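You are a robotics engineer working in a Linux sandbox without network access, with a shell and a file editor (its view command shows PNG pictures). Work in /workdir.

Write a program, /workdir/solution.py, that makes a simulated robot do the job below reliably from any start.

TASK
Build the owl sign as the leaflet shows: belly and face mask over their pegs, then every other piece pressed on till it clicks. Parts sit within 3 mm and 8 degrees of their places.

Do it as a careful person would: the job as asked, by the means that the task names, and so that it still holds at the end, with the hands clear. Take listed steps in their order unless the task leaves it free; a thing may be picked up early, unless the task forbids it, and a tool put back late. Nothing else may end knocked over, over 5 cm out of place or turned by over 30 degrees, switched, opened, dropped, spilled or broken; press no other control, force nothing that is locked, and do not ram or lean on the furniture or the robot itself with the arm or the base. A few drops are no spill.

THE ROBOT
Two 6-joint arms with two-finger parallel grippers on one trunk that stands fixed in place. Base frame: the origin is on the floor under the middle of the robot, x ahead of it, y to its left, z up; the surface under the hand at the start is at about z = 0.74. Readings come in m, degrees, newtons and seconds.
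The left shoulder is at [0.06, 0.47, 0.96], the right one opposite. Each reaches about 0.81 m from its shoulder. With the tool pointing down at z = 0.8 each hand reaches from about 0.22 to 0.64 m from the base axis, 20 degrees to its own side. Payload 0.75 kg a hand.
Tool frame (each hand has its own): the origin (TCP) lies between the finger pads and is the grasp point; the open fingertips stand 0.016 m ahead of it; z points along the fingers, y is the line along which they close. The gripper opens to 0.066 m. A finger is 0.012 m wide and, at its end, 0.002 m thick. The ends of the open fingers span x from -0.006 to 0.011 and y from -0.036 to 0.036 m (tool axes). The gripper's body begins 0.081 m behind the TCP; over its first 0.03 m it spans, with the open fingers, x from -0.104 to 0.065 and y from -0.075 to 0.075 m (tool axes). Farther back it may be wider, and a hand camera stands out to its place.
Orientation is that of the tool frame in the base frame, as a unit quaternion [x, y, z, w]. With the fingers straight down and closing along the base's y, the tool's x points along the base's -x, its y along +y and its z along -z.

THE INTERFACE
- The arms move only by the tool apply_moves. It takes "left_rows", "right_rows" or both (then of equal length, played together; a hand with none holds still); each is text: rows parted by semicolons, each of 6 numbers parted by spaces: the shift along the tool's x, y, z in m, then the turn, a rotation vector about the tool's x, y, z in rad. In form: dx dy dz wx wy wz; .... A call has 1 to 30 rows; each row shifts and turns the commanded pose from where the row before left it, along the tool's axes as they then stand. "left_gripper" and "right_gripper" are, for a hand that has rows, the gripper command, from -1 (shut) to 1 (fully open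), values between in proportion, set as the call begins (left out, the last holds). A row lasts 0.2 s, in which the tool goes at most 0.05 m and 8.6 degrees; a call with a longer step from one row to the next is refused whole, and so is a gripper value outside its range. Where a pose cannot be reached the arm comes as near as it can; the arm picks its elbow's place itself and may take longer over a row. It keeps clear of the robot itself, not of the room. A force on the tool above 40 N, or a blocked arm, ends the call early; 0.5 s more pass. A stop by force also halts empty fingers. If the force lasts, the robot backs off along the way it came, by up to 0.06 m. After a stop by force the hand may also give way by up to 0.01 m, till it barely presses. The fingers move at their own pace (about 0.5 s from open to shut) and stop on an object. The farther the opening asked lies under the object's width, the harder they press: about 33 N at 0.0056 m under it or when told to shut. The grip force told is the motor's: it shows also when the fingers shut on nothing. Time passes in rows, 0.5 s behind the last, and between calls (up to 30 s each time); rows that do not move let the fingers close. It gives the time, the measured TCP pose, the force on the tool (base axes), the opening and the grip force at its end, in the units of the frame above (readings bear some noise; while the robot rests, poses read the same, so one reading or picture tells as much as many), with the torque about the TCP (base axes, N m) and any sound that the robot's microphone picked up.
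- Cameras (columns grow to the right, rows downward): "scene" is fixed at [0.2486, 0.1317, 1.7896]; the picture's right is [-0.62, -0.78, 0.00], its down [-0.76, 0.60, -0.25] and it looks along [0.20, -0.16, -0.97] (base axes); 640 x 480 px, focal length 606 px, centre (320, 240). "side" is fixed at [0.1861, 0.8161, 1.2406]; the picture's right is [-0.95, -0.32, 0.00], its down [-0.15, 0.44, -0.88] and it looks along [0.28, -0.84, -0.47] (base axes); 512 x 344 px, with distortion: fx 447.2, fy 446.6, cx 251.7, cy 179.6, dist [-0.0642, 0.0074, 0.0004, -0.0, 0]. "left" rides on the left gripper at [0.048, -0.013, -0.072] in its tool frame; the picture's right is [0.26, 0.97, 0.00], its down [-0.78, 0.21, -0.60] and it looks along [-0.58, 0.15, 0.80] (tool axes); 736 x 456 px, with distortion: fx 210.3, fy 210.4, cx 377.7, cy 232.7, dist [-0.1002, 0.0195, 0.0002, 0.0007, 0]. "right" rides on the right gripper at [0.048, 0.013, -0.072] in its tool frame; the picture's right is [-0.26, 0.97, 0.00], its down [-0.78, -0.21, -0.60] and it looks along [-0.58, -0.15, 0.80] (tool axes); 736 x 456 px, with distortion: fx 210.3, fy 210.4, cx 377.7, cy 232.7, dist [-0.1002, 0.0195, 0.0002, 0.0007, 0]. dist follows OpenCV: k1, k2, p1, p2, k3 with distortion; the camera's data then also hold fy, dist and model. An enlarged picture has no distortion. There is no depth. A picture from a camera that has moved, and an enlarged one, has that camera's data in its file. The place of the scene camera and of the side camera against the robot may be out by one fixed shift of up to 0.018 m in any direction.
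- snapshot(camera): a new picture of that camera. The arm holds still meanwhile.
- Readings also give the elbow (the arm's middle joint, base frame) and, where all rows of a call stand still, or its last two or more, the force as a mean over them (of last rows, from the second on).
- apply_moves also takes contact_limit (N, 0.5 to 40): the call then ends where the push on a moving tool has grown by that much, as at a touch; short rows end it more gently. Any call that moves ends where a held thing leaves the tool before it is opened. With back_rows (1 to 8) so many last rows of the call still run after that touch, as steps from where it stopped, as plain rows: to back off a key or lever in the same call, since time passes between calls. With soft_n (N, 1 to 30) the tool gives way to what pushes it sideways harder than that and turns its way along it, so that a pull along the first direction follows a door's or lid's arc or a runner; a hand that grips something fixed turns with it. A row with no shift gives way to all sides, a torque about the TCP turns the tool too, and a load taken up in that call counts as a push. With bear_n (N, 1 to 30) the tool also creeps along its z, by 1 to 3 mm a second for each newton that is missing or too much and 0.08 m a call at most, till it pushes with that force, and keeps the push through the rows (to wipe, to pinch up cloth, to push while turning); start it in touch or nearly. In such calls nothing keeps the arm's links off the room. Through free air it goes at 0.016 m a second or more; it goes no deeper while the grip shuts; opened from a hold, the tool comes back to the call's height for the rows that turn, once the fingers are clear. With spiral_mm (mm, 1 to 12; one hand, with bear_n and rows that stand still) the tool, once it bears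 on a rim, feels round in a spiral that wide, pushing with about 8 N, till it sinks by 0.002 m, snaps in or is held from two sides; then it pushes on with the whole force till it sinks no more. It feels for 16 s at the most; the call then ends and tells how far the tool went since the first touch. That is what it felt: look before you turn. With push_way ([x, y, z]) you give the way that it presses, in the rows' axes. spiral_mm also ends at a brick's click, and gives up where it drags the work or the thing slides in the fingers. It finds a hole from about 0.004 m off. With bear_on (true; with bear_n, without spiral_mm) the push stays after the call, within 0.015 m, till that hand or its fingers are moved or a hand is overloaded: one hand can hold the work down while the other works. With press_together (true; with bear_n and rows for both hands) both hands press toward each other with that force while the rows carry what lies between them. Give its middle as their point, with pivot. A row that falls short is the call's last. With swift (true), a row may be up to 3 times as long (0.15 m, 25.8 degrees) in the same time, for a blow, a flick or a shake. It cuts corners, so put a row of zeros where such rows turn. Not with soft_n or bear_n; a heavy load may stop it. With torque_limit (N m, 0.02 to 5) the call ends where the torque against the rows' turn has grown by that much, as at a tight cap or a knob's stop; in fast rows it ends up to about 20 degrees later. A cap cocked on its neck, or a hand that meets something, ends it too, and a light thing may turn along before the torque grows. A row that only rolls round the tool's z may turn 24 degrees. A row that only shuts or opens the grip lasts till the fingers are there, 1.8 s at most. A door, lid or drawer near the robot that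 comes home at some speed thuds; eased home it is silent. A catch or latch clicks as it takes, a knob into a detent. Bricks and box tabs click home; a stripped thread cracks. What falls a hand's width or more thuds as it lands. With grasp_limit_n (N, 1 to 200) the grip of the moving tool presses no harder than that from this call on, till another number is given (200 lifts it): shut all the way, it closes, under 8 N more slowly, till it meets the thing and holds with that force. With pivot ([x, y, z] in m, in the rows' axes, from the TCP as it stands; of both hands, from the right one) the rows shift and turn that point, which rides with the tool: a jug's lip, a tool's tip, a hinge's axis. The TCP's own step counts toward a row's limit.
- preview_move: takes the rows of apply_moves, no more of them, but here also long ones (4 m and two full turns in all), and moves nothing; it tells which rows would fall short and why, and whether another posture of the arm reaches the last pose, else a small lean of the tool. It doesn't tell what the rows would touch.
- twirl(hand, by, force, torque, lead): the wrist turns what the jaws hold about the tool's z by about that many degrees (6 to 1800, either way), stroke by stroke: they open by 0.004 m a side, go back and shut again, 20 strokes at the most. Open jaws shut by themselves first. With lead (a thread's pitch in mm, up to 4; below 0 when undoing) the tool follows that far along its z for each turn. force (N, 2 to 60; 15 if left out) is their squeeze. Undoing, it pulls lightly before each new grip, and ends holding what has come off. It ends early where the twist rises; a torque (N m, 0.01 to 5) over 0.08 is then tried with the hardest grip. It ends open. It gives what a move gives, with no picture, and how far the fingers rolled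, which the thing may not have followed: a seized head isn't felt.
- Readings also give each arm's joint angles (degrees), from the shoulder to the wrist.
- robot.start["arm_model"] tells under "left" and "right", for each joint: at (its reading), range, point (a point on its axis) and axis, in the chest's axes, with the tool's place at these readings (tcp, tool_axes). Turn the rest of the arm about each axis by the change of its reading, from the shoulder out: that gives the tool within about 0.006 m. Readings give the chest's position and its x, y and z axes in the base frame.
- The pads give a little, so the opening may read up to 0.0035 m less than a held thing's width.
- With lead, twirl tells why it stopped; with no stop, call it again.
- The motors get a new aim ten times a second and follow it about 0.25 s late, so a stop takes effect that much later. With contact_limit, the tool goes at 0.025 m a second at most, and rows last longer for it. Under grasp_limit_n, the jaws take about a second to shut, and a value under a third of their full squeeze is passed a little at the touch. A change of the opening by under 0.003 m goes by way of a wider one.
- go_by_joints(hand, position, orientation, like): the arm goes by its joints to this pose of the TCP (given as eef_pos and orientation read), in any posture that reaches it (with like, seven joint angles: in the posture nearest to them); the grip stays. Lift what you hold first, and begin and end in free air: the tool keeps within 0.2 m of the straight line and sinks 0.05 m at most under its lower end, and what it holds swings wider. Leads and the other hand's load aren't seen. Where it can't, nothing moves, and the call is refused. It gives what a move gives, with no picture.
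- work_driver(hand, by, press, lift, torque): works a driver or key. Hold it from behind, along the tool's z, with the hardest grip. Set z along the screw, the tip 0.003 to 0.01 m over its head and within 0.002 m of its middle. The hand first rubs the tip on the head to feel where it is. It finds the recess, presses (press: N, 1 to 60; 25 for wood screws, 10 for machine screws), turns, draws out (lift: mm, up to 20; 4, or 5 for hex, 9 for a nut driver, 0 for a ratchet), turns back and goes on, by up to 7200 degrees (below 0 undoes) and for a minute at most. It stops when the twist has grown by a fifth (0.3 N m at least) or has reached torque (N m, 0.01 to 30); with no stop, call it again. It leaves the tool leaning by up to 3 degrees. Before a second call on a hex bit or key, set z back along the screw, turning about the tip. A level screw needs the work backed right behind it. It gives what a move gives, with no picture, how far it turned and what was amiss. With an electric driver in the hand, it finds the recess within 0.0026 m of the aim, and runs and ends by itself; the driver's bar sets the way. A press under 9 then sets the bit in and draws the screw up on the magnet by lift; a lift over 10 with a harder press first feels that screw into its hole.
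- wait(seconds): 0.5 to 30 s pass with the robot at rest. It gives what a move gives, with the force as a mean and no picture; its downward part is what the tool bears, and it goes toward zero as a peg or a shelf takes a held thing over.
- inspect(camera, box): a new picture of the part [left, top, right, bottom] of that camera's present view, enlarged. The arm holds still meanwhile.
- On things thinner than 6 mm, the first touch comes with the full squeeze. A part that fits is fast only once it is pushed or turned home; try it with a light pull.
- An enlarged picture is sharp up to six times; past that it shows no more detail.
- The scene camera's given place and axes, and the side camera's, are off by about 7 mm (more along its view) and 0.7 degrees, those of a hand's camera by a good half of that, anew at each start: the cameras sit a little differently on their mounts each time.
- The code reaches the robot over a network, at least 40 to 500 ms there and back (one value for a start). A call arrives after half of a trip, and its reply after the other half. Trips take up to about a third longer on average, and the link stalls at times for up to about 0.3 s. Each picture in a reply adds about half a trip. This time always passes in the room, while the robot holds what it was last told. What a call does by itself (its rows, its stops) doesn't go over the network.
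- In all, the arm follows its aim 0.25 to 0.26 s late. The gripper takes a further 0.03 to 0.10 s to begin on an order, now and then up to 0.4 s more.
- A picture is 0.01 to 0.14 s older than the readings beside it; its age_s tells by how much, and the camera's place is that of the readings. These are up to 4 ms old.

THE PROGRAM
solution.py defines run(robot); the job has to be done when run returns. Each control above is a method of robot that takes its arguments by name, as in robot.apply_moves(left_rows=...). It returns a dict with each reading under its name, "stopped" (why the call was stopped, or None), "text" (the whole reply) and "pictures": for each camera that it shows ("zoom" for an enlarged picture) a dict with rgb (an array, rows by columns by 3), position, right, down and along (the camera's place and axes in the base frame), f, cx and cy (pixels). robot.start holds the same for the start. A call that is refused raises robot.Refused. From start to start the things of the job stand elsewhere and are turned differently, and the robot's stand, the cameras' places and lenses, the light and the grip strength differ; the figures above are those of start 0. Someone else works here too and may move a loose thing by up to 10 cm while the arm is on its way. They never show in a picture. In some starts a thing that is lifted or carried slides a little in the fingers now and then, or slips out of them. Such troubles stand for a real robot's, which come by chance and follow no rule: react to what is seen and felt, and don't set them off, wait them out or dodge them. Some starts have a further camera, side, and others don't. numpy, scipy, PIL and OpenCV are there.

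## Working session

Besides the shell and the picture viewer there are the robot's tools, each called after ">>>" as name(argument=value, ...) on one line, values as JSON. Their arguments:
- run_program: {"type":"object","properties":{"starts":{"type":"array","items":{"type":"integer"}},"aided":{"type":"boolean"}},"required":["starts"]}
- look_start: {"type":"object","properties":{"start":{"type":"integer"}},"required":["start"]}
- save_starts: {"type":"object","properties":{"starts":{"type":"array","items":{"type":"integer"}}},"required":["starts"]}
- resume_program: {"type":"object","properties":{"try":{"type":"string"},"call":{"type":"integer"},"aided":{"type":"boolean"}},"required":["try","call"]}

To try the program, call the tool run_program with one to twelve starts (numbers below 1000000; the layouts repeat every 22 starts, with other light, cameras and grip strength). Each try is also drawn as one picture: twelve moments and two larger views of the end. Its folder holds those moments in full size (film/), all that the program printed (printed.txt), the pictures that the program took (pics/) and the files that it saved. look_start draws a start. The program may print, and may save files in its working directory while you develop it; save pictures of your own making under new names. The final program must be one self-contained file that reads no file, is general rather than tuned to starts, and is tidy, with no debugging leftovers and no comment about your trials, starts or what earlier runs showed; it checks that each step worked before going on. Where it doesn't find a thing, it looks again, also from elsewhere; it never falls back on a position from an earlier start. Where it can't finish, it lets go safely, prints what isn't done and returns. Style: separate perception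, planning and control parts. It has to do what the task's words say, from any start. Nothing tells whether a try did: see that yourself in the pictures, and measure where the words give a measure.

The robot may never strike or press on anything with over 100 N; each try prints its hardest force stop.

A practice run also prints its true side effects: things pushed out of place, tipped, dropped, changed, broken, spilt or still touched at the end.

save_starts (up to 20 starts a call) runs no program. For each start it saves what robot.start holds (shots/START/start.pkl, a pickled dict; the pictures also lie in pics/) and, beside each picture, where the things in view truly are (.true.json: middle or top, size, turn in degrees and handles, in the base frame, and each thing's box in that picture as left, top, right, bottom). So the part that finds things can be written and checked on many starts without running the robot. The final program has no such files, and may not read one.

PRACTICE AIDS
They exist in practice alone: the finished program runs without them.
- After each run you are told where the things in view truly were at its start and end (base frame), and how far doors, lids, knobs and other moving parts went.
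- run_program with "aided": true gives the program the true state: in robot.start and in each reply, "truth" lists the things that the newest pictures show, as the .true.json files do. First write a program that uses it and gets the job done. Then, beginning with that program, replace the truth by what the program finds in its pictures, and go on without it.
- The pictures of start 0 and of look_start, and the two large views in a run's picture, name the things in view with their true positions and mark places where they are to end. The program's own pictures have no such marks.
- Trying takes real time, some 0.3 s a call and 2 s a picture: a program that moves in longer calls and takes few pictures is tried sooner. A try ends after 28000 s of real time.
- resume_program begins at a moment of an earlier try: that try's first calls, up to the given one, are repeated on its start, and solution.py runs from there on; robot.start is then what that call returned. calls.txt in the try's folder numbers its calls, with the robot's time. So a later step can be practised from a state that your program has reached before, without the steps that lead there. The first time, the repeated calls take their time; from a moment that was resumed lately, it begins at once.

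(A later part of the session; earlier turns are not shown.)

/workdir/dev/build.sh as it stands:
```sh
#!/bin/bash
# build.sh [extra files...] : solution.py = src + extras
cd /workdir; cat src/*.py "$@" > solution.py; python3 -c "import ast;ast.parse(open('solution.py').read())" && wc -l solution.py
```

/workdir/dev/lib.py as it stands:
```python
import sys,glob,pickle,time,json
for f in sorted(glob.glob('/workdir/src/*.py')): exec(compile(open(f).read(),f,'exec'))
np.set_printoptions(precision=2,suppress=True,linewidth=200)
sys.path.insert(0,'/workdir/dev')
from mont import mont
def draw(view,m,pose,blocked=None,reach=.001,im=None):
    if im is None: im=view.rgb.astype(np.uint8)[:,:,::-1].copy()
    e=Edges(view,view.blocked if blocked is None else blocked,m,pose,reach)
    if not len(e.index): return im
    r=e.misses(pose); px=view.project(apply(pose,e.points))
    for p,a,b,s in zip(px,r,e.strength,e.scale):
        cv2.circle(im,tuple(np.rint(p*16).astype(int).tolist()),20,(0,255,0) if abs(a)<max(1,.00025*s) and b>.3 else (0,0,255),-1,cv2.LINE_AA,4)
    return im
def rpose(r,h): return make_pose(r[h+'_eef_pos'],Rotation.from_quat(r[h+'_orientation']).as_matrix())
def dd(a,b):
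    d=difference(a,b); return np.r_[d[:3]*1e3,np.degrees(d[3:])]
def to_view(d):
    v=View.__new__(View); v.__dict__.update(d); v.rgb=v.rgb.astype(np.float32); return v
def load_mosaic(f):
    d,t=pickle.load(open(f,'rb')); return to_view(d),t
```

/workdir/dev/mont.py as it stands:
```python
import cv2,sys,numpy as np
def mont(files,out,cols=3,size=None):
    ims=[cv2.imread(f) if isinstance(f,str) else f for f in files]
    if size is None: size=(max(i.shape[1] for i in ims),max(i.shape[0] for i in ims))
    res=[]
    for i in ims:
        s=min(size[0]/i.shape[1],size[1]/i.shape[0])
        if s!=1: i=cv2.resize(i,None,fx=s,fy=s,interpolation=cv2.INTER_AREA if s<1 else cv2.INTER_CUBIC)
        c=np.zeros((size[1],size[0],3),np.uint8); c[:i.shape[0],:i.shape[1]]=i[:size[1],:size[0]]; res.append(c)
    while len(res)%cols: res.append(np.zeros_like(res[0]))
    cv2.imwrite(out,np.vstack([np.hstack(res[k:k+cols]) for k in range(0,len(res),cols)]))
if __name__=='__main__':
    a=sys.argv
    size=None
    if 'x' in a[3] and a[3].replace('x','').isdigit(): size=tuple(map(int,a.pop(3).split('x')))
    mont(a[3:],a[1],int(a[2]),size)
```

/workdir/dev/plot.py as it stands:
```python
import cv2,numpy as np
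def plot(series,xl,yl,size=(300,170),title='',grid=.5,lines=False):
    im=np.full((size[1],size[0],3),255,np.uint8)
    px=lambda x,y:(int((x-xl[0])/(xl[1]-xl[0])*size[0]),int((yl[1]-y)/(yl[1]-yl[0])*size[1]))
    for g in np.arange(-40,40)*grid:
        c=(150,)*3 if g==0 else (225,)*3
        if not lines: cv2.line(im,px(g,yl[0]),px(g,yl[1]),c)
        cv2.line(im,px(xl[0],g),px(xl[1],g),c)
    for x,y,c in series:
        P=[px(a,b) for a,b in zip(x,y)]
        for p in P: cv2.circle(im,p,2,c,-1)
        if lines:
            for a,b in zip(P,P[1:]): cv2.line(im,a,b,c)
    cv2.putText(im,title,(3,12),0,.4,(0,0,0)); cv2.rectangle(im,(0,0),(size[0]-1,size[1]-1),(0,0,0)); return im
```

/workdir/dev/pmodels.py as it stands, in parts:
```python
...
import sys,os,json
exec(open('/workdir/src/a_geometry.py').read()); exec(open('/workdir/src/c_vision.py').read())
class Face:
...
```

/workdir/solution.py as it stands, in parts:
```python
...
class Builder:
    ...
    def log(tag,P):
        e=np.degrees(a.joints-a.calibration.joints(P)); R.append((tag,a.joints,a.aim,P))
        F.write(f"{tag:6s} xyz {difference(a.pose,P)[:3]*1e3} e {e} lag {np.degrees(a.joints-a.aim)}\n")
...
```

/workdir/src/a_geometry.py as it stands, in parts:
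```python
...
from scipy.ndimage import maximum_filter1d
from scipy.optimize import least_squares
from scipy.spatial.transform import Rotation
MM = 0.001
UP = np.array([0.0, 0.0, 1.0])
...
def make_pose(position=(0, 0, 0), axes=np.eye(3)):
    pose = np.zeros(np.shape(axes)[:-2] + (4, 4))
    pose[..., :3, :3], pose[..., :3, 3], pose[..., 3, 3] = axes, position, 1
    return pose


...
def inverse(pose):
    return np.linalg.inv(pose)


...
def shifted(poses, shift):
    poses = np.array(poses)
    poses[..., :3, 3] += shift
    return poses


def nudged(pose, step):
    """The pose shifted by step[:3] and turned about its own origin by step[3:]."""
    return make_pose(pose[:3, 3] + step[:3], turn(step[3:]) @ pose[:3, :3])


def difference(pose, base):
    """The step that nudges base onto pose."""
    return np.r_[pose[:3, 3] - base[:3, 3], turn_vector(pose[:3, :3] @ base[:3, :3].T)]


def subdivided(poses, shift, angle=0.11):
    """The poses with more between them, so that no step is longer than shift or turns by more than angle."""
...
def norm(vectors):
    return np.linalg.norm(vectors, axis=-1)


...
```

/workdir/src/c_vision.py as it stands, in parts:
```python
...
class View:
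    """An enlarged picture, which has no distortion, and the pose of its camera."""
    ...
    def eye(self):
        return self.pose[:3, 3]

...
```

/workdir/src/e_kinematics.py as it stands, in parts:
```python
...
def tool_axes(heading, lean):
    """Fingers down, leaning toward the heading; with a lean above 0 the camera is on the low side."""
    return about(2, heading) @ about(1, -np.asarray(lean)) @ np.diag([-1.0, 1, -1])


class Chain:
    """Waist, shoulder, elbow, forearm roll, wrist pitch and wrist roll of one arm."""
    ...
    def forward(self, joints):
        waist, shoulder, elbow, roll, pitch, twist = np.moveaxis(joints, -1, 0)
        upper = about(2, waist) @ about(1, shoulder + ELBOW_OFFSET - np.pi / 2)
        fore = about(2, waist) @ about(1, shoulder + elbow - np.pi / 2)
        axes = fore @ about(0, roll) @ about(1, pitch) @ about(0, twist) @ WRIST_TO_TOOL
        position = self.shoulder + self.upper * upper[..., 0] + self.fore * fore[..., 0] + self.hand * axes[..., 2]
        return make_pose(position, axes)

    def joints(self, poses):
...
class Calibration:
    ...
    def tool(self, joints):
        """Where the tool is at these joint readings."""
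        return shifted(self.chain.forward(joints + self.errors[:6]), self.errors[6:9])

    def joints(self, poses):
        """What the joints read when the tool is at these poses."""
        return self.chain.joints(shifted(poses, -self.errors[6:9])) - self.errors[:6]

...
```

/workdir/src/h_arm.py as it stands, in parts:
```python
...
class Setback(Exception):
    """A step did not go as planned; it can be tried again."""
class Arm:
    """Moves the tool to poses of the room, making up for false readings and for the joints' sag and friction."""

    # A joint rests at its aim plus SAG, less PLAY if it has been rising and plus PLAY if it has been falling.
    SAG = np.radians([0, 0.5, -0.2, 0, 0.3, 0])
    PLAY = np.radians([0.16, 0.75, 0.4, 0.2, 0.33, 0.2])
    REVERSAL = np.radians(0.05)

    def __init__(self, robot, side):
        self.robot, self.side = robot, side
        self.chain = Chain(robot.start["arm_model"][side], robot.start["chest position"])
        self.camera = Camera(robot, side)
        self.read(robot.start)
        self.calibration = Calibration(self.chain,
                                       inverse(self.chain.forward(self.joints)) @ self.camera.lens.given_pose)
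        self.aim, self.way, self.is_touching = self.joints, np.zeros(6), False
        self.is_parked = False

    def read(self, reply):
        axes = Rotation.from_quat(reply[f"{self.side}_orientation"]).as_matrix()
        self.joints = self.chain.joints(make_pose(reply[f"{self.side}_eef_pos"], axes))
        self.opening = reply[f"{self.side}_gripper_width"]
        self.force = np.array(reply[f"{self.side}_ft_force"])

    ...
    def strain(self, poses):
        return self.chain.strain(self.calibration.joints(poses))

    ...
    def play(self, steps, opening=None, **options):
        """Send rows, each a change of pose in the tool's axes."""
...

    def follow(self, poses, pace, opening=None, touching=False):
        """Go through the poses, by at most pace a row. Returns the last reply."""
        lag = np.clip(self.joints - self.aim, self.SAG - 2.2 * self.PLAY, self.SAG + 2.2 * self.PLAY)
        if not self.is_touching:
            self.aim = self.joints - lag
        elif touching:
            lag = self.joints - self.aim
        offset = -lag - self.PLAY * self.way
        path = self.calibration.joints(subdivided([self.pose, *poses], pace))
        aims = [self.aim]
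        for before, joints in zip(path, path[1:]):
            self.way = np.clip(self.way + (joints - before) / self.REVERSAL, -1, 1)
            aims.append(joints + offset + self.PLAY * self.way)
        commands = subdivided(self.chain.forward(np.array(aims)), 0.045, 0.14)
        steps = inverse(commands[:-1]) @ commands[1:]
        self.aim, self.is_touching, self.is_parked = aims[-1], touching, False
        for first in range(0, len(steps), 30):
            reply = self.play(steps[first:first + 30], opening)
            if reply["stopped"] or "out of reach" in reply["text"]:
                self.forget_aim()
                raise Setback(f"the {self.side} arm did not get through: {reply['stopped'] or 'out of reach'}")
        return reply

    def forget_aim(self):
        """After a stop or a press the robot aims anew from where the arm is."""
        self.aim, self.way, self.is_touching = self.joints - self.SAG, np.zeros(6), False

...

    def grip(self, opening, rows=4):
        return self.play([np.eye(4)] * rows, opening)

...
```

```bash
cd /workdir && python3 - <<'E'
import pickle
Lg=pickle.load(open('runs/008_start0/log.pkl','rb')); print(len(Lg),[ {k:(list(v) if isinstance(v,dict) else type(v).__name__) for k,v in e.items()} for e in Lg[:2]])
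E
cat > dev/exp9.py <<'E'


import pickle
def run(robot):
    a = Arm(robot, 'left'); r = Arm(robot, 'right'); R=[]
    r.follow([make_pose((.25,-.53,1.02),tool_axes(0.,0.))],.04)
    for x,y,h,l in [(.49,.04,110,-20),(.55,.0,-20,30),(.40,.25,40,0)]:
        P=make_pose((x,y,.86),tool_axes(np.radians(h),np.radians(l)))
        a.follow(list(a.chain.forward(np.linspace(a.joints,a.calibration.joints(P),12))),.03)
        for k in range(6):
            m=a.follow([shifted(P,-.002*k*UP)],.001); w=robot.wait(seconds=.5); z=robot.inspect(camera='left',box=[300,200,420,280]); z['pictures']['zoom']['rgb']=np.zeros((2,2,3)); w2=robot.wait(seconds=.5)
            R.append((m,w,z,w2))
    pickle.dump(R,open('j.pkl','wb'))
E
dev/build.sh dev/exp9.py
```

```text
77 [{'tag': 'str', 'truth': 'list', 'start': ['stopped', 'text', 'time', 'left_eef_pos', 'left_orientation', 'left_ft_force', 'left_ft_torque', 'left_gripper_width', 'left_grip_force', 'left_joint angles', 'left_elbow', 'right_eef_pos', 'right_orientation', 'right_ft_force', 'right_ft_torque', 'right_gripper_width', 'right_grip_force', 'right_joint angles', 'right_elbow', 'chest position', 'chest axes', 'truth', 'arm_model']}, {'tag': 'str', 'h': 'str', 'aim': 'ndarray', 'r': ['stopped', 'text', 'time', 'left_eef_pos', 'left_orientation', 'left_ft_force', 'left_ft_torque', 'left_gripper_width', 'left_grip_force', 'left_joint angles', 'left_elbow', 'right_eef_pos', 'right_orientation', 'right_ft_force', 'right_ft_torque', 'right_gripper_width', 'right_grip_force', 'right_joint angles', 'right_elbow', "right joints allow a turn about the tool's z of", 'chest position', 'chest axes', 'truth', 'pictures']}]
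1481 solution.py
```

>>> run_program(starts=[7], aided=true)

```text
start 7: the program ran to its end; ended at 102 s after 76 calls; force stops 0; side effects: none; picture: runs/017_start7/film.png
truly, at the start (base frame, m): owl plaque middle [0.521, 0.009, 0.764], turned -5.0 degrees; owl belly middle [0.299, 0.039, 0.745], turned 119.0 degrees; owl face mask middle [0.625, 0.323, 0.754], turned -22.0 degrees; owl branch middle [0.495, -0.306, 0.754], turned 84.0 degrees; owl right wing middle [0.282, -0.107, 0.745], turned -166.0 degrees; owl left wing middle [0.441, 0.215, 0.754], turned 11.0 degrees; owl beak middle [0.432, -0.368, 0.745], turned -160.0 degrees; owl eye middle [0.554, -0.191, 0.754], turned 76.0 degrees; owl eye middle [0.366, -0.32, 0.754], turned 167.0 degrees; owl moon middle [0.519, 0.316, 0.754], turned 35.0 degrees; beige work board middle [0.496, 0.01, 0.744], turned -90.0 degrees
truly, at the end (base frame, m): owl plaque middle [0.521, 0.009, 0.764], turned -5.0 degrees; owl belly middle [0.299, 0.039, 0.745], turned 119.0 degrees; owl face mask middle [0.625, 0.323, 0.754], turned -22.0 degrees; owl branch middle [0.495, -0.306, 0.754], turned 84.0 degrees; owl right wing middle [0.282, -0.107, 0.745], turned -166.0 degrees; owl left wing middle [0.441, 0.215, 0.754], turned 11.0 degrees; owl beak middle [0.432, -0.368, 0.745], turned -160.0 degrees; owl eye middle [0.554, -0.191, 0.754], turned 76.0 degrees; owl eye middle [0.366, -0.32, 0.754], turned 167.0 degrees; owl moon middle [0.519, 0.316, 0.754], turned 35.0 degrees; beige work board middle [0.496, 0.01, 0.744], turned -90.0 degrees
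```

```bash
cd /workdir && python3 - <<'E'
exec(open('/workdir/dev/lib.py').read())
np.set_printoptions(precision=3)
R=pickle.load(open('runs/017_start7/j.pkl','rb')); S=pickle.load(open(f'shots/7/start.pkl','rb')); K=Chain(S['arm_model']['left'],S['chest position'])
Q=lambda r:np.radians(np.delete(r['left_joint angles'],2))*[-1,1,1,-1,1,-1]
Ms=[(Q(w),rpose(w,'left'),View(z['pictures']['zoom']).given_pose) for m,w,z,w2 in R]
M0=inverse(Ms[0][1])@Ms[0][2]; M=nudged(M0,np.mean([difference(inverse(P)@c,M0) for q,P,c in Ms],0))
for name,g in (('pose-cam',lambda q,P,c:dd(P,c@inverse(M))),('fk-cam',lambda q,P,c:dd(K.forward(q),c@inverse(M))),('fk-pose',lambda q,P,c:dd(K.forward(q),P)),('q-ik(cam)',lambda q,P,c:np.degrees(q-K.joints(c@inverse(M)))),('q-ik(pose)',lambda q,P,c:np.degrees(q-K.joints(P)))):
    X=np.array([g(*m) for m in Ms]); print(name,X.mean(0),X.std(0))
print('m-w',np.std([dd(rpose(m,'left'),rpose(w,'left')) for m,w,z,w2 in R],0),'w-w2',np.std([dd(rpose(w2,'left'),rpose(w,'left')) for m,w,z,w2 in R],0))
for m,w,z,w2 in R[6:12]: print(m['left_eef_pos'],w['left_eef_pos'],w2['left_eef_pos'],m['left_joint angles'],w2['left_joint angles'],z['pictures']['zoom']['position'])
E
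```

```text
pose-cam [ 0.016  0.021 -0.008 -0.013  0.014 -0.009] [0.152 0.171 0.169 0.054 0.046 0.036]
fk-cam [ 0.115 -0.212 -0.402 -0.001  0.025 -0.026] [0.273 0.285 0.388 0.034 0.059 0.033]
fk-pose [ 0.098 -0.234 -0.394  0.012  0.011 -0.017] [0.303 0.276 0.355 0.062 0.075 0.041]
q-ik(cam) [-0.001  0.1   -0.106 -0.032  0.028  0.048] [0.031 0.049 0.084 0.03  0.06  0.029]
q-ik(pose) [-0.012  0.109 -0.122 -0.007  0.034  0.029] [0.043 0.076 0.133 0.075 0.118 0.063]
m-w [0.176 0.076 0.418 0.053 0.049 0.045] w-w2 [0.163 0.085 0.389 0.055 0.048 0.049]
[0.549, 0.0003, 0.8521] [0.549, 0.0002, 0.8525] [0.5487, 0.0002, 0.8533] [47.7, 60.4, 0.0, 35.5, -15.6, 58.3, 32.7] [47.7, 60.3, 0.0, 35.5, -15.6, 58.3, 32.7] [0.471 0.015 0.892]
[0.5516, -0.0016, 0.8703] [0.5513, -0.0017, 0.8688] [0.5513, -0.0017, 0.869] [47.8, 60.0, 0.0, 33.1, -16.0, 60.1, 32.9] [47.8, 60.0, 0.0, 33.4, -16.0, 59.8, 32.9] [0.473 0.013 0.906]
[0.5478, 0.0015, 0.8469] [0.5479, 0.0015, 0.8469] [0.548, 0.0015, 0.8469] [47.7, 60.4, 0.0, 36.5, -15.6, 57.6, 32.7] [47.7, 60.4, 0.0, 36.3, -15.6, 57.7, 32.7] [0.471 0.016 0.886]
[0.553, -0.0004, 0.8586] [0.5529, -0.0004, 0.8583] [0.5529, -0.0003, 0.8579] [47.7, 61.4, 0.0, 32.5, -16.0, 60.0, 33.0] [47.7, 61.4, 0.0, 32.6, -16.0, 59.9, 33.0] [0.475 0.014 0.897]
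[0.5478, 0.001, 0.8461] [0.5477, 0.0009, 0.8464] [0.5478, 0.0008, 0.8467] [47.7, 60.6, 0.0, 36.2, -15.7, 57.7, 32.8] [47.8, 60.5, 0.0, 36.3, -15.7, 57.6, 32.8] [0.471 0.016 0.886]
[0.5506, -0.0007, 0.8559] [0.5507, -0.0007, 0.8559] [0.5507, -0.0007, 0.8559] [47.8, 60.5, 0.0, 34.7, -15.9, 58.5, 33.1] [47.8, 60.5, 0.0, 34.6, -15.9, 58.5, 33.1] [0.473 0.014 0.894]
```

```bash
cd /workdir && python3 - <<'E'
s=open('src/h_arm.py').read()
i=s.index('    # A joint rests'); j=s.index('    def __init__')
s=s[:i]+'''    # A joint rests at its aim plus SAG, less PLAY if it has been rising and plus PLAY if it has been falling.
    SAG = np.radians([0, 0.5, -0.2, 0, 0.3, 0])
    PLAY = np.radians([0.12, 0.55, 0.3, 0.15, 0.25, 0.15])
    RUN_UP = np.radians([0.25, 0.4, 0.4, 0.3, 0.3, 0.3])
    WEIGHTS = np.array([1, 1, 0.5, 0.05, 0.05, 0.05])

'''+s[j:]
s=s.replace("self.aim, self.way, self.is_touching = self.joints, np.zeros(6), False\n        self.is_parked = False","self.aim, self.way, self.is_parked = self.joints, np.zeros(6), False")
i=s.index('    def follow('); j=s.index('    def grip(')
s=s[:i]+'''    def aim_for(self, joints):
        return joints - self.SAG + self.PLAY * self.way

    def drive(self, aims, opening=None, touching=False):
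        """Command these joint angles, one a row. Only while touching does the aim run ahead of the arm."""
        commands = subdivided(self.chain.forward(np.array([self.aim, *aims])), 0.045, 0.14)
        steps = inverse(commands[:-1]) @ commands[1:]
        self.is_parked = False
        for first in range(0, len(steps), 30):
            reply = self.play(steps[first:first + 30], opening)
            if reply["stopped"] or "out of reach" in reply["text"]:
                self.aim = self.aim_for(self.joints)
                raise Setback(f"the {self.side} arm did not get through: {reply['stopped'] or 'out of reach'}")
        self.aim = aims[-1] if touching else self.aim_for(self.joints)
        return reply

    def follow(self, poses, pace, opening=None):
        """Go through the poses, by at most pace a row, taking up each joint's play where it turns back."""
        path = self.calibration.joints(subdivided([self.pose, *poses], pace))
        path = np.vstack([path[:-1], path[-2] + np.outer((0.6, 0.9, 1), path[-1] - path[-2])])
        aims = []
        for before, joints in zip(path, path[1:]):
            self.way = np.clip(self.way + 2 * (joints - before) / self.RUN_UP, -1, 1)
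            aims.append(self.aim_for(joints))
        self.drive(aims, opening)

    def creep(self, pose, touching=False):
        """A slow step toward the pose in which no joint turns back, so that friction holds each as before."""
        here, ways = self.pose, np.diag(np.where(self.way < 0, -1.0, 1.0))
        effects = np.array([difference(self.calibration.tool(self.joints + 1e-4 * way), here) for way in ways]) / 1e-4
        wanted = difference(pose, here)
        amounts = nnls(np.vstack([(effects * self.WEIGHTS).T, 0.02 * np.eye(6)]),
                       np.r_[wanted * self.WEIGHTS, np.zeros(6)])[0]
        shares = np.linspace(0, 1, 3 + int(norm(wanted[:3]) / (1.5 * MM)))[1:]
        return self.drive(self.aim + np.outer(shares, amounts @ ways), touching=touching)

    def miss(self, pose):
        return norm(difference(self.pose, pose) * self.WEIGHTS)

    def approach(self, pose, tolerance, opening=None):
        """Come down to the pose with every joint running up from one side. Returns whether it got near enough."""
        for _ in range(3):
            target = self.calibration.joints(pose)
            offset = self.calibration.joints(shifted(pose, 5 * MM * UP)) - target
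            sides = np.sign(np.where(np.abs(offset) > 0.3 * self.RUN_UP, offset, self.joints - target))
            offset = sides * np.maximum(np.abs(offset), self.RUN_UP)
            self.follow(self.calibration.tool(target + np.outer((3.5, 1.5), offset)), 5 * MM, opening)
            self.way = -sides
            for share in (0.6, 0.15, 0, 0):
                self.creep(self.calibration.tool(target + share * offset))
                if self.miss(pose) < tolerance:
                    return True
        return False

'''+s[j:]
s=s.replace("        self.forget_aim()\n        return reply\n","        self.aim = self.aim_for(self.joints)\n        return reply\n")
open('src/h_arm.py','w').write(s)
s=open('src/a_geometry.py').read()
s=s.replace("import least_squares","import least_squares, nnls")
open('src/a_geometry.py','w').write(s)
E
cat > dev/exp9.py <<'E'


import pickle
def run(robot):
    np.set_printoptions(precision=1, suppress=True, linewidth=200)
    a = Arm(robot, 'left'); r = Arm(robot, 'right'); F=open('out.txt','w'); R=[]
    r.follow([make_pose((.25,-.53,1.02),tool_axes(0.,0.))],.04)
    old=a.drive; cur={}
    def drive(*x,**k):
        m=old(*x,**k); F.write(f"{difference(a.pose,cur['P'])[:3]*1e3}"); R.append((m,cur['P'])); return m
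    a.drive=drive
    for x,y,h,l in [(.49,.04,110,-20),(.55,.0,-20,30),(.40,.25,40,0),(.52,.02,90,-35),(.3,.2,-100,10),(.66,.1,-30,42),(.56,.02,150,-35),(.5,.4,0,0)]:
        P=cur['P']=make_pose((x,y,.86),tool_axes(np.radians(h),np.radians(l))); F.write(f"\nq {np.degrees(a.calibration.joints(P)).round()}\n")
        if not np.isfinite(a.strain(P)): continue
        a.follow(list(a.chain.forward(np.linspace(a.joints,a.calibration.joints(shifted(P,.03*UP)),12))),.03)
        F.write(' appr '); F.write(f" {a.approach(P,.0006)} rot {np.degrees(difference(a.pose,P)[3:])}\n   lower ")
        for k in (1,2,3):
            cur['P']=shifted(P,-.004*k*UP); a.creep(cur['P'])
    pickle.dump(R,open('j.pkl','wb'))
E
dev/build.sh dev/exp9.py
```

```text
1501 solution.py
```

>>> run_program(starts=[7,11], aided=true)

```text
start 7: the program ran to its end; ended at 231 s after 109 calls; force stops 0; side effects: none; picture: runs/018_start7/film.png
truly, at the start (base frame, m): owl plaque middle [0.521, 0.009, 0.764], turned -5.0 degrees; owl belly middle [0.299, 0.039, 0.745], turned 119.0 degrees; owl face mask middle [0.625, 0.323, 0.754], turned -22.0 degrees; owl branch middle [0.495, -0.306, 0.754], turned 84.0 degrees; owl right wing middle [0.282, -0.107, 0.745], turned -166.0 degrees; owl left wing middle [0.441, 0.215, 0.754], turned 11.0 degrees; owl beak middle [0.432, -0.368, 0.745], turned -160.0 degrees; owl eye middle [0.554, -0.191, 0.754], turned 76.0 degrees; owl eye middle [0.366, -0.32, 0.754], turned 167.0 degrees; owl moon middle [0.519, 0.316, 0.754], turned 35.0 degrees; beige work board middle [0.496, 0.01, 0.744], turned -90.0 degrees
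truly, at the end (base frame, m): owl plaque middle [0.521, 0.009, 0.764], turned -5.0 degrees; owl belly middle [0.299, 0.039, 0.745], turned 119.0 degrees; owl face mask middle [0.625, 0.323, 0.754], turned -22.0 degrees; owl branch middle [0.495, -0.306, 0.754], turned 84.0 degrees; owl right wing middle [0.282, -0.107, 0.745], turned -166.0 degrees; owl left wing middle [0.441, 0.215, 0.754], turned 11.0 degrees; owl beak middle [0.432, -0.368, 0.745], turned -160.0 degrees; owl eye middle [0.554, -0.191, 0.754], turned 76.0 degrees; owl eye middle [0.366, -0.32, 0.754], turned 167.0 degrees; owl moon middle [0.519, 0.316, 0.754], turned 35.0 degrees; beige work board middle [0.496, 0.01, 0.744], turned -90.0 degrees

start 11: the program ran to its end; ended at 269 s after 148 calls; force stops 0; side effects: none; picture: runs/018_start11/film.png
truly, at the start (base frame, m): owl plaque middle [0.497, 0.032, 0.764], turned -89.0 degrees; owl belly middle [0.507, 0.186, 0.754], turned -95.0 degrees; owl face mask middle [0.617, 0.227, 0.754], turned 80.0 degrees; owl branch middle [0.476, -0.125, 0.754], turned 0.0 degrees; owl right wing middle [0.45, -0.264, 0.754], turned 69.0 degrees; owl left wing middle [0.634, 0.372, 0.754], turned -82.0 degrees; owl beak middle [0.379, -0.204, 0.754], turned -22.0 degrees; owl eye middle [0.552, -0.366, 0.745], turned 30.0 degrees; owl eye middle [0.322, -0.265, 0.745], turned 96.0 degrees; owl moon middle [0.482, 0.288, 0.754], turned -149.0 degrees; beige work board middle [0.502, 0.032, 0.744], turned -89.0 degrees
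truly, at the end (base frame, m): owl plaque middle [0.497, 0.032, 0.764], turned -89.0 degrees; owl belly middle [0.507, 0.186, 0.754], turned -95.0 degrees; owl face mask middle [0.617, 0.227, 0.754], turned 80.0 degrees; owl branch middle [0.476, -0.125, 0.754], turned 0.0 degrees; owl right wing middle [0.45, -0.264, 0.754], turned 69.0 degrees; owl left wing middle [0.634, 0.372, 0.754], turned -82.0 degrees; owl beak middle [0.379, -0.204, 0.754], turned -22.0 degrees; owl eye middle [0.552, -0.366, 0.745], turned 30.0 degrees; owl eye middle [0.322, -0.265, 0.745], turned 96.0 degrees; owl moon middle [0.482, 0.288, 0.754], turned -149.0 degrees; beige work board middle [0.502, 0.032, 0.744], turned -89.0 degrees; owl sign leaflet middle [0.81, 0.134, 0.873], turned -87.0 degrees
```

```bash
cd /workdir && cat runs/018_start7/out.txt runs/018_start11/out.txt | tr -s ' '
```

```text
q [ -42. 46. 59. -11. 58. -147.]
[ 0.7 -2.4 32.6] appr [-2.3 -1.6 9.1][-0.9 -1. 3.9][-1.3 1.2 -2.4][-0.8 0.6 -2.8][ 0.4 -0.2 -2.4][ 3.3 0.6 11.4][0.8 1.5 3.2][-0.5 0.7 0.8][-0.4 -0.1 -1.5][ 0.1 -0.4 -1.2][-0.6 -4.3 9.8][-1.6 -1.1 4. ][-1.3 0.6 0.3][ 0.4 -0.1 -0.2] True rot [-0.1 -0. 0.1]
 lower [ 1.1 -0.1 2.5][-0.3 -0. 0.6][-0.9 1. -2.4]
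q [-48. 60. 35. 16. 59. -33.]
[ 1.6 -0.3 26.5] appr [2. 1.9 7.9][1.2 1.1 6.9][0.6 0.4 3.6][ 0.1 0.4 -0.9][ 0.1 0.3 -0.9] True rot [-0.1 -0. -0.2]
 lower [ 0. -0.2 1.9][-0.8 -0.7 -0.6][-0.4 -1.4 2.1]
q [-33. 19. 104. 0. 57. -73.]
[-1. -0.4 30.4] appr [-0.8 -4. 9.9][-0.3 0.5 2.9][-0.4 0.4 -0. ][-0.7 0.7 -2.1][ 1. -0.4 -2.1][ 0.5 -3.8 11.1][-0.6 -1. 3.6][0.1 0.1 0.6] True rot [ 0.3 0.1 -0.1]
 lower [0.4 0.6 0.1][0.6 0.2 0.1][-0.2 0.8 1. ]
q [ -36. 54. 49. -33. 59. -114.]
[ 0.9 0.2 25.2] appr [3.9 4.5 5.7][0.6 1. 4.7][0.6 0.5 3.4][-1.3 -1. -1.1][-1.4 -1. -2.8][-1.6 -3.8 6.2][ 0.3 -1.7 5.5][0.1 0.1 3.1][-1. 1.4 -0.7][ 0.7 0.8 -0.4][ 4.4 2.2 11. ][0.7 0.6 4. ][0.4 0.8 1.8][-0.8 0.2 -2.2][-0.1 -0.3 -2.7] False rot [ 0.1 0.2 -0.3]
 lower [ 0.3 -0.7 1.1][-0.3 0.4 -3.6][-0.1 0.3 0.4]
q [-44. 9. 120. -12. 46. 64.]
[ 2.5 1.4 33.8] appr [2. 2.4 8.2][ 0.5 -0.8 3.4][-0.1 -0.6 1.7][-0.2 0.4 -0.2] True rot [-0.1 -0.1 -0. ]
 lower [ 0.1 0.5 -0.3][ 0.4 -0.1 -0. ][ 0.8 -0.2 0.7]
q [-32. 55. 49. 2. 34. -4.]
[ 0.4 -1. 22.2] appr [1.5 4.9 3.8][1.1 0.6 5.5][ 0.7 -1. 4.5][-1.3 0.4 -2.3][ 0.2 -0.3 -2.4][-0.7 -3.6 8.5][-0.7 -2.9 6.7][0.6 1. 2.7][ 0.1 -0. -0.1] True rot [-0.1 0.1 0. ]
 lower [-0.8 0.2 -3. ][ 0.4 -0.6 1.4][0.1 0. 2. ]
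q [-44. 51. 54. 12. 42. 159.]
[ 0.2 2.3 18.6] appr [ 3.3 0.7 18. ][0.4 2.1 3.4][0.4 0.2 2.8][ 0.6 -0.7 1.4][-0.8 0.1 -2.8][-2.6 -4.7 8.9][-0.8 -1.3 5.3][-1.3 -0.2 -0.3][-0.3 0. -0.9][ 0.2 0.3 -0.8][ 4.5 1.7 10.9][0.2 1.2 3.4][0.4 0.8 0.6][ 0.2 1. -0.5][ 0.5 -0.2 -0.3] False rot [ 0.1 0. -0.2]
 lower [ 1.2 -1.4 4.1][-0.6 0.1 -1.5][-1.1 0.5 -1.8]
q [-9. 25. 93. 0. 61. -9.]
[-1.6 -2.4 26.5] appr [ 1.8 2.7 11.2][ 0.6 -0.8 3.9][0.2 0.2 0.4] True rot [ 0.3 -0. -0.2]
 lower [-0.1 -0.2 1.1][-0.3 -0.2 -0.7][0.2 0.2 0. ]
q [ -42. 46. 59. -11. 58. -147.]
[ 0.3 -1.1 33.4] appr [3.4 4. 8.8][1.1 1.1 2.8][0.8 0.1 0.6][-1.2 1.1 -2.7][-0.8 1. -3.4][ 3.4 0. 10.3][1.8 0.7 6.4][ 0.2 0.5 -0.3][ 0.1 0.5 -0.6][ 0.1 0.5 -0.7][ 3.8 2.4 10.5][1.9 0.9 4.3][0.4 0.4 0.8][-0.3 -0.2 -0.3] True rot [ 0.1 -0.2 -0. ]
 lower [-2.1 -0.2 -1.3][-0.2 -1.7 -0.2][-1.4 -0.6 -0.9]
q [-48. 60. 35. 16. 59. -33.]
[ 0.6 1.8 30.9] appr [ 3.7 0.2 11.6][1.8 1.5 4. ][0.9 1. 2.6][ 0.1 -0.3 -1.5][ 0. -0.3 -1.8][-4.7 -5.3 13.8][-0.8 -0.3 0.9][-0.7 -0.3 0.3][-0.3 -0.4 -0.8][ 1.3 -0.5 -0.4][-4.1 -6. 14.2][-0.2 -0.5 5.4][-0.9 1. -1. ][ 0.5 0.8 -2.3][ 0.5 0.6 -2.2] False rot [0.4 0.2 0.2]
 lower [0.8 0.3 1.3][ 1.8 -1. 3.2][-0.6 1. -3.4]
q [-33. 19. 104. 0. 57. -73.]
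[-0.5 -1.2 31.4] appr [1.9 1. 9.7][-1.4 1.7 1.3][-0.9 0.9 0.3][ 1. -0.9 -0.2][ 1.3 -1.2 -0.8][ 0.5 -2.6 11. ][-1.3 -0.6 2.5][-0.7 1. -0.7][-1. 0.6 -1.9][-0.3 -0.4 -2. ][ 4.2 0.4 10.9][0.6 0. 2.3][-0.4 0.4 1.4][-0.6 0.1 0.1][-0.6 0.5 -1.2] False rot [ 0.2 0.4 -0.1]
 lower [ 1.4 -0.7 1.3][-0.4 0.9 0.3][ 0.2 -0.1 -0.1]
q [ -36. 53. 49. -33. 59. -114.]
[-1.5 0.3 23.9] appr [-1. -5.4 10.3][-1.4 -1.7 2.4][0.4 0.3 2. ][-1. 1.1 -2.8][ 0.1 -0.7 -1.2][ 5.2 4.2 11.8][0.6 0.8 4.8][-2. 0.9 -4.5][-0.2 -1.4 -3. ][-0.2 -1.4 -3.2][-0.5 -3.1 12.7][-1.2 -1.7 5. ][-1. 0. -1.7][-1. 0. -2.5][ 1.1 1.3 -1.6] False rot [-0.4 0.3 0.3]
 lower [-0.4 0.9 0.2][ 0.3 -0.5 1.9][ 1.9 -1.1 2.9]
q [-44. 9. 120. -12. 46. 64.]
[-0.7 0.6 30.7] appr [-1.3 -2.1 8.4][-1.6 -1.7 3.8][-0.1 0.1 1.3][ 0.8 0.8 -0.2][-0.1 0.4 -1. ][3. 2.3 8.4][1.6 0.6 2.3][-0.7 -0.3 1.3][ 0.3 -0.9 -0.2][-0.5 -0.3 -1.2][-1. -1. 8.9][-0.5 -0.5 3.1][-0.2 0.2 1.7][ 0.5 -0.1 0.2] True rot [-0.1 -0.2 -0. ]
 lower [ 0.8 -0.2 0.4][-0.6 0.2 0.4][ 0. -0. -0.5]
q [-32. 55. 49. 2. 34. -4.]
[-1.9 -1.2 23.9] appr [ 0.2 -3.3 10.2][-1.3 -2. 3.5][0.3 0.5 2.5][ 0. 0.7 -1.5][-0.1 0.9 -2.1][3.2 3.3 5.5][0.9 0.8 2.8][ 0. -0.1 2. ][-0.5 -0.6 1.5][-0.7 -0.8 1.4][-1.2 -5.2 11. ][-0.4 -2.7 4.8][-0.7 -0.4 -0.9][-0.1 0.5 -1.2][ 0.5 0.5 -2.3] False rot [-0.1 0.1 0.3]
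 lower [0.5 0.6 1.5][1.5 0.3 4.3][ 0.7 0.9 -1.1]
q [-44. 51. 54. 12. 41. 159.]
[-2. 2.7 20.8] appr [ 5.4 0.5 18.9][0.7 2.2 2.2][-0.7 1. -1.1][ 0.2 -0.7 -0.6][ 0.2 -0.7 -0.7][-1.9 -5.7 13. ][-2.3 -1.7 4.2][0.5 0.2 2. ][ 0. 0.4 -0.1] True rot [-0.2 -0. -0.1]
 lower [-0.2 0.9 -1.6][-0.2 1.2 0.1][-0.6 1.8 -4.7]
q [-9. 25. 94. 0. 61. -9.]
[ 1.1 -3.2 27.9] appr [ 3.3 1.9 11.8][0.9 0.2 2.6][-0.8 0.4 0.9][-1. -0.1 -0.1][-0.4 -0.7 -0.3][ 1.4 -3.8 8.2][-0.3 0.3 3.2][0. 0. 1.7][0.7 1.7 0.1][ 0.2 0.5 -1.2][1.3 0.5 8.9][-0.4 0.8 2.8][-0.5 -0.2 0.1][-1. -0.2 -1. ][ 0.9 -0.4 -1.4] False rot [ 0.1 -0.1 -0.1]
 lower [ 1.2 -0.4 0.5][0.2 0. 2.5][-1.3 -0.2 -0.4]
```

```bash
cd /workdir && head -c 600 runs/018_start11/calls.txt; echo; sed -n 4p runs/018_start11/calls.txt | cut -c1-400; ls runs/018_start11; cat dev/exp5.py; cat dev/t8.py
```

```text
1 2.8 s apply_moves
2 8.4 s apply_moves
3 10.8 s apply_moves
4 12.6 s apply_moves
5 13.8 s apply_moves
6 14.7 s apply_moves
7 16.1 s apply_moves
8 18.9 s apply_moves
9 20.8 s apply_moves
10 22.4 s apply_moves
11 23.4 s apply_moves
12 24.3 s apply_moves
13 26.9 s apply_moves
14 28.7 s apply_moves
15 30.1 s apply_moves
16 31.1 s apply_moves
17 32.4 s apply_moves
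18 33.8 s apply_moves
19 35.2 s apply_moves
20 41.2 s apply_moves
21 43.5 s apply_moves
22 45.5 s apply_moves
23 46.8 s apply_moves
24 48.0 s apply_moves
25 49.2 s apply_moves
26 52.4 s apply_moves
27 54.8 s apply_moves
28 55.7 s apply_m
4 12.6 s apply_moves
calls.txt
film
film.png
j.pkl
out.txt
pics
printed.txt
solution.py
def run(robot):
    A=XArm(robot,'left'); R=XArm(robot,'right'); R.mv(TP(.25,-.53,1.02,0,0))
    T=TP(.50,.03,.84,-45,28); A.mv(shifted(T,[0,0,.03])); A.mv(T,'base')
    rad=np.array([.707,-.707,0]); tan=np.array([.707,.707,0])
    for k in range(8): A.mv(shifted(T,[0,0,1e-5*(-1)**k]),'tiny',n=1)
    for k in range(6): A.mv(shifted(T,[0,0,.03])); A.mv(T,'ab1',n=1)
    for k in range(6): A.mv(shifted(T,[0,0,.03])); A.mv(T,'ab6',n=6,rest=3)
    for k in range(16): A.mv(shifted(T,tan*.0005*(k+1)),'tan',n=1)
    for k in range(16): A.mv(shifted(T,tan*.008+rad*.0005*(k+1)),'rad',n=1)
    for k in range(12): A.mv(shifted(T,tan*.008+rad*.008-UP*.002*(k+1)),'down',n=1)
    pickle.dump((LOG,{k:v for k,v in robot.start.items() if k!='pictures'}),open('log.pkl','wb'))
exec(open('/workdir/dev/lib.py').read())
from scipy.optimize import least_squares
for st in (0,21):
    L,S=pickle.load(open(f'runs/009_start{st}/log.pkl','rb')); K=Chain(S['arm_model']['left'],S['chest position'])
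    L=[e for e in L if e['h']=='left']
    C=np.degrees([K.joints(e['aim']) for e in L]); Q=np.array([np.delete(e['r']['left_joint angles'],2) for e in L])*[-1,1,1,-1,1,-1]
    seg=np.cumsum([e['tag']=='base' for e in L])
    if st==0:
        for k in np.flatnonzero(seg==2)[1:34]: print(k,'dC',C[k]-C[k-1],'dQ',Q[k]-Q[k-1],'Q-C',Q[k]-C[k],'err',dd(rpose(L[k]['r'],'left'),L[k]['aim'])[:3])
    for s in(1,2,3):
        I=np.flatnonzero(seg==s)[1:]; X=np.c_[C[I]-C[I-1],C[I-1]-Q[I-1],np.ones(len(I))]; Y=Q[I]-Q[I-1]
        B=np.linalg.solve(X.T@X+.05*np.eye(13),X.T@Y)
        if st==0 and s==2: print(B.T)
        print(st,s,'res',(Y-X@B).std(0))
```

```bash
cd /workdir && cat > dev/exp9.py <<'E'


import pickle
def run(robot):
    a = Arm(robot, 'left'); r = Arm(robot, 'right'); R=[]
    r.follow([make_pose((.25,-.53,1.02),tool_axes(0.,0.))],.04)
    old=a.play; cur={'real':a.pose,'tag':''}
    def play(steps,*x,**k):
        b=a.aim; m=old(steps,*x,**k)
        for s in steps: cur['real']=cur['real']@s
        R.append((cur['tag'],m,cur['real'],b,len(steps))); return m
    a.play=play
    P=make_pose((.49,.04,.86),tool_axes(np.radians(110),np.radians(-20)))
    a.follow(list(a.chain.forward(np.linspace(a.joints,a.calibration.joints(shifted(P,.03*UP)),12))),.03)
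    cur['tag']='appr'; a.approach(P,.0001)
    a.aim=a.chain.joints(cur['real'])
    for j in (0,1,2,4):
        cur['tag']=f'j{j}'; d=np.radians(.12 if j==0 else .25)*np.eye(6)[j]
        for s in [1]*8+[-1]*12+[1]*6: a.drive([a.aim+s*d/2,a.aim+s*d],touching=True)
    pickle.dump(R,open('j.pkl','wb'))
E
dev/build.sh dev/exp9.py
```

```text
1502 solution.py
```

>>> run_program(starts=[11], aided=true)

```text
start 11: the program ran to its end; ended at 134 s after 121 calls; force stops 0; side effects: none; picture: runs/019_start11/film.png
truly, at the start (base frame, m): owl plaque middle [0.497, 0.032, 0.764], turned -89.0 degrees; owl belly middle [0.507, 0.186, 0.754], turned -95.0 degrees; owl face mask middle [0.617, 0.227, 0.754], turned 80.0 degrees; owl branch middle [0.476, -0.125, 0.754], turned 0.0 degrees; owl right wing middle [0.45, -0.264, 0.754], turned 69.0 degrees; owl left wing middle [0.634, 0.372, 0.754], turned -82.0 degrees; owl beak middle [0.379, -0.204, 0.754], turned -22.0 degrees; owl eye middle [0.552, -0.366, 0.745], turned 30.0 degrees; owl eye middle [0.322, -0.265, 0.745], turned 96.0 degrees; owl moon middle [0.482, 0.288, 0.754], turned -149.0 degrees; beige work board middle [0.502, 0.032, 0.744], turned -89.0 degrees
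truly, at the end (base frame, m): owl plaque middle [0.497, 0.032, 0.764], turned -89.0 degrees; owl belly middle [0.507, 0.186, 0.754], turned -95.0 degrees; owl face mask middle [0.617, 0.227, 0.754], turned 80.0 degrees; owl branch middle [0.476, -0.125, 0.754], turned 0.0 degrees; owl right wing middle [0.45, -0.264, 0.754], turned 69.0 degrees; owl left wing middle [0.634, 0.372, 0.754], turned -82.0 degrees; owl beak middle [0.379, -0.204, 0.754], turned -22.0 degrees; owl eye middle [0.552, -0.366, 0.745], turned 30.0 degrees; owl eye middle [0.322, -0.265, 0.745], turned 96.0 degrees; owl moon middle [0.482, 0.288, 0.754], turned -149.0 degrees; beige work board middle [0.502, 0.032, 0.744], turned -89.0 degrees; owl sign leaflet middle [0.81, 0.134, 0.873], turned -87.0 degrees
```

```bash
cd /workdir && python3 - <<'E'
exec(open('/workdir/dev/lib.py').read())
from plot import plot
R=pickle.load(open('runs/019_start11/j.pkl','rb')); S=pickle.load(open(f'shots/11/start.pkl','rb')); K=Chain(S['arm_model']['left'],S['chest position'])
Q=np.array([np.delete(r[1]['left_joint angles'],2)*[-1,1,1,-1,1,-1] for r in R]); C=np.degrees([K.joints(r[2]) for r in R]); tag=np.array([r[0] for r in R])
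for k in np.flatnonzero(tag=='appr'): print(R[k][4],'dC',C[k]-C[k-1],'dQ',(Q[k]-Q[k-1]),'lag',Q[k]-C[k])
ims=[]
for j in (0,1,2,4):
    I=np.flatnonzero(tag==f'j{j}'); x=np.arange(len(I))
    ims.append(plot([(x,C[I,j]-C[I[0],j],(0,0,0))]+[(x,Q[I,i]-(C[I[0],j] if i==j else Q[I[0],i]),c) for i,c in enumerate([(255,0,0),(0,0,255),(0,160,0),(200,200,0),(255,0,255),(0,160,255)])],(0,26),(-2,2.5),(700,400),f'joint {j}',lines=True))
mont(ims,'view/a.png',2)
E
```

```text
8 dC [-0.28  1.38  2.67  0.17 -2.92  1.1 ] dQ [-0.3  1.2  2.5  0.2 -3.1  1.1] lag [-0.18 -0.39 -0.11 -0.02 -0.03 -0.12]
5 dC [ 0.2   0.47  0.01 -0.37 -0.63 -0.  ] dQ [ 0.2  0.4  0.  -0.3 -0.2  0. ] lag [-0.17 -0.46 -0.11  0.05  0.4  -0.12]
4 dC [ 0.13  0.36 -0.01 -0.17 -0.45  0.12] dQ [ 0.1  0.6 -0.1 -0.1 -0.2  0.1] lag [-0.2  -0.23 -0.21  0.12  0.65 -0.13]
3 dC [ 0.13  0.   -0.   -0.39 -0.24  0.22] dQ [ 0.1  0.   0.3 -0.4 -0.9  0. ] lag [-0.23 -0.23  0.09  0.11 -0.01 -0.35]
3 dC [ 0.03  0.   -0.   -0.17  0.    0.42] dQ [ 0.   0.   0.  -0.3  0.   0.8] lag [-0.26 -0.23  0.09 -0.02 -0.01  0.03]
10 dC [ 0.03 -0.84 -0.73  0.43  1.45 -1.18] dQ [ 0.5 -0.9 -1.  -0.2  1.5 -1.2] lag [ 0.21 -0.29 -0.17 -0.65  0.03  0.01]
8 dC [-0.42  0.6   0.36  0.52 -0.3   0.28] dQ [-0.4  0.3  0.8  0.7 -0.6  0. ] lag [ 0.23 -0.59  0.26 -0.47 -0.27 -0.27]
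4 dC [-0.11  0.32  0.04  0.09 -0.3   0.3 ] dQ [-0.1  0.4  0.1  0.3  0.1  0.3] lag [ 0.24 -0.5   0.32 -0.26  0.13 -0.27]
3 dC [-0.09 -0.    0.   -0.   -0.69  0.02] dQ [-0.2  0.3 -0.3  0.1 -0.3  0.2] lag [ 0.13 -0.2   0.02 -0.16  0.51 -0.09]
3 dC [-0.    0.   -0.    0.07 -0.18  0.  ] dQ [-0.1  0.   0.1  0.1 -0.5  0. ] lag [ 0.03 -0.2   0.12 -0.13  0.19 -0.09]
10 dC [ 0.03 -0.91 -0.39 -0.2   1.32 -0.5 ] dQ [-0.2 -1.1 -0.5  0.   1.1 -0.5] lag [-0.2  -0.4   0.01  0.07 -0.03 -0.1 ]
7 dC [ 0.21  0.58  0.31 -0.08 -0.26  0.2 ] dQ [ 0.3  0.4  0.4 -0.3 -0.2  0.2] lag [-0.1  -0.57  0.11 -0.15  0.03 -0.09]
4 dC [ 0.07  0.36  0.    0.   -0.34  0.23] dQ [ 0.1  0.4  0.  -0.1 -0.4  0. ] lag [-0.08 -0.53  0.1  -0.25 -0.03 -0.32]
3 dC [ 0.07  0.09  0.11  0.   -0.14  0.23] dQ [ 0.   0.   0.1  0.  -0.2  0.1] lag [-0.15 -0.62  0.09 -0.26 -0.09 -0.45]
3 dC [ 0.06  0.03  0.17  0.   -0.    0.15] dQ [ 0.2  0.1  0.  -0.2 -0.2  0.9] lag [-0.   -0.55 -0.08 -0.46 -0.29  0.3 ]
```

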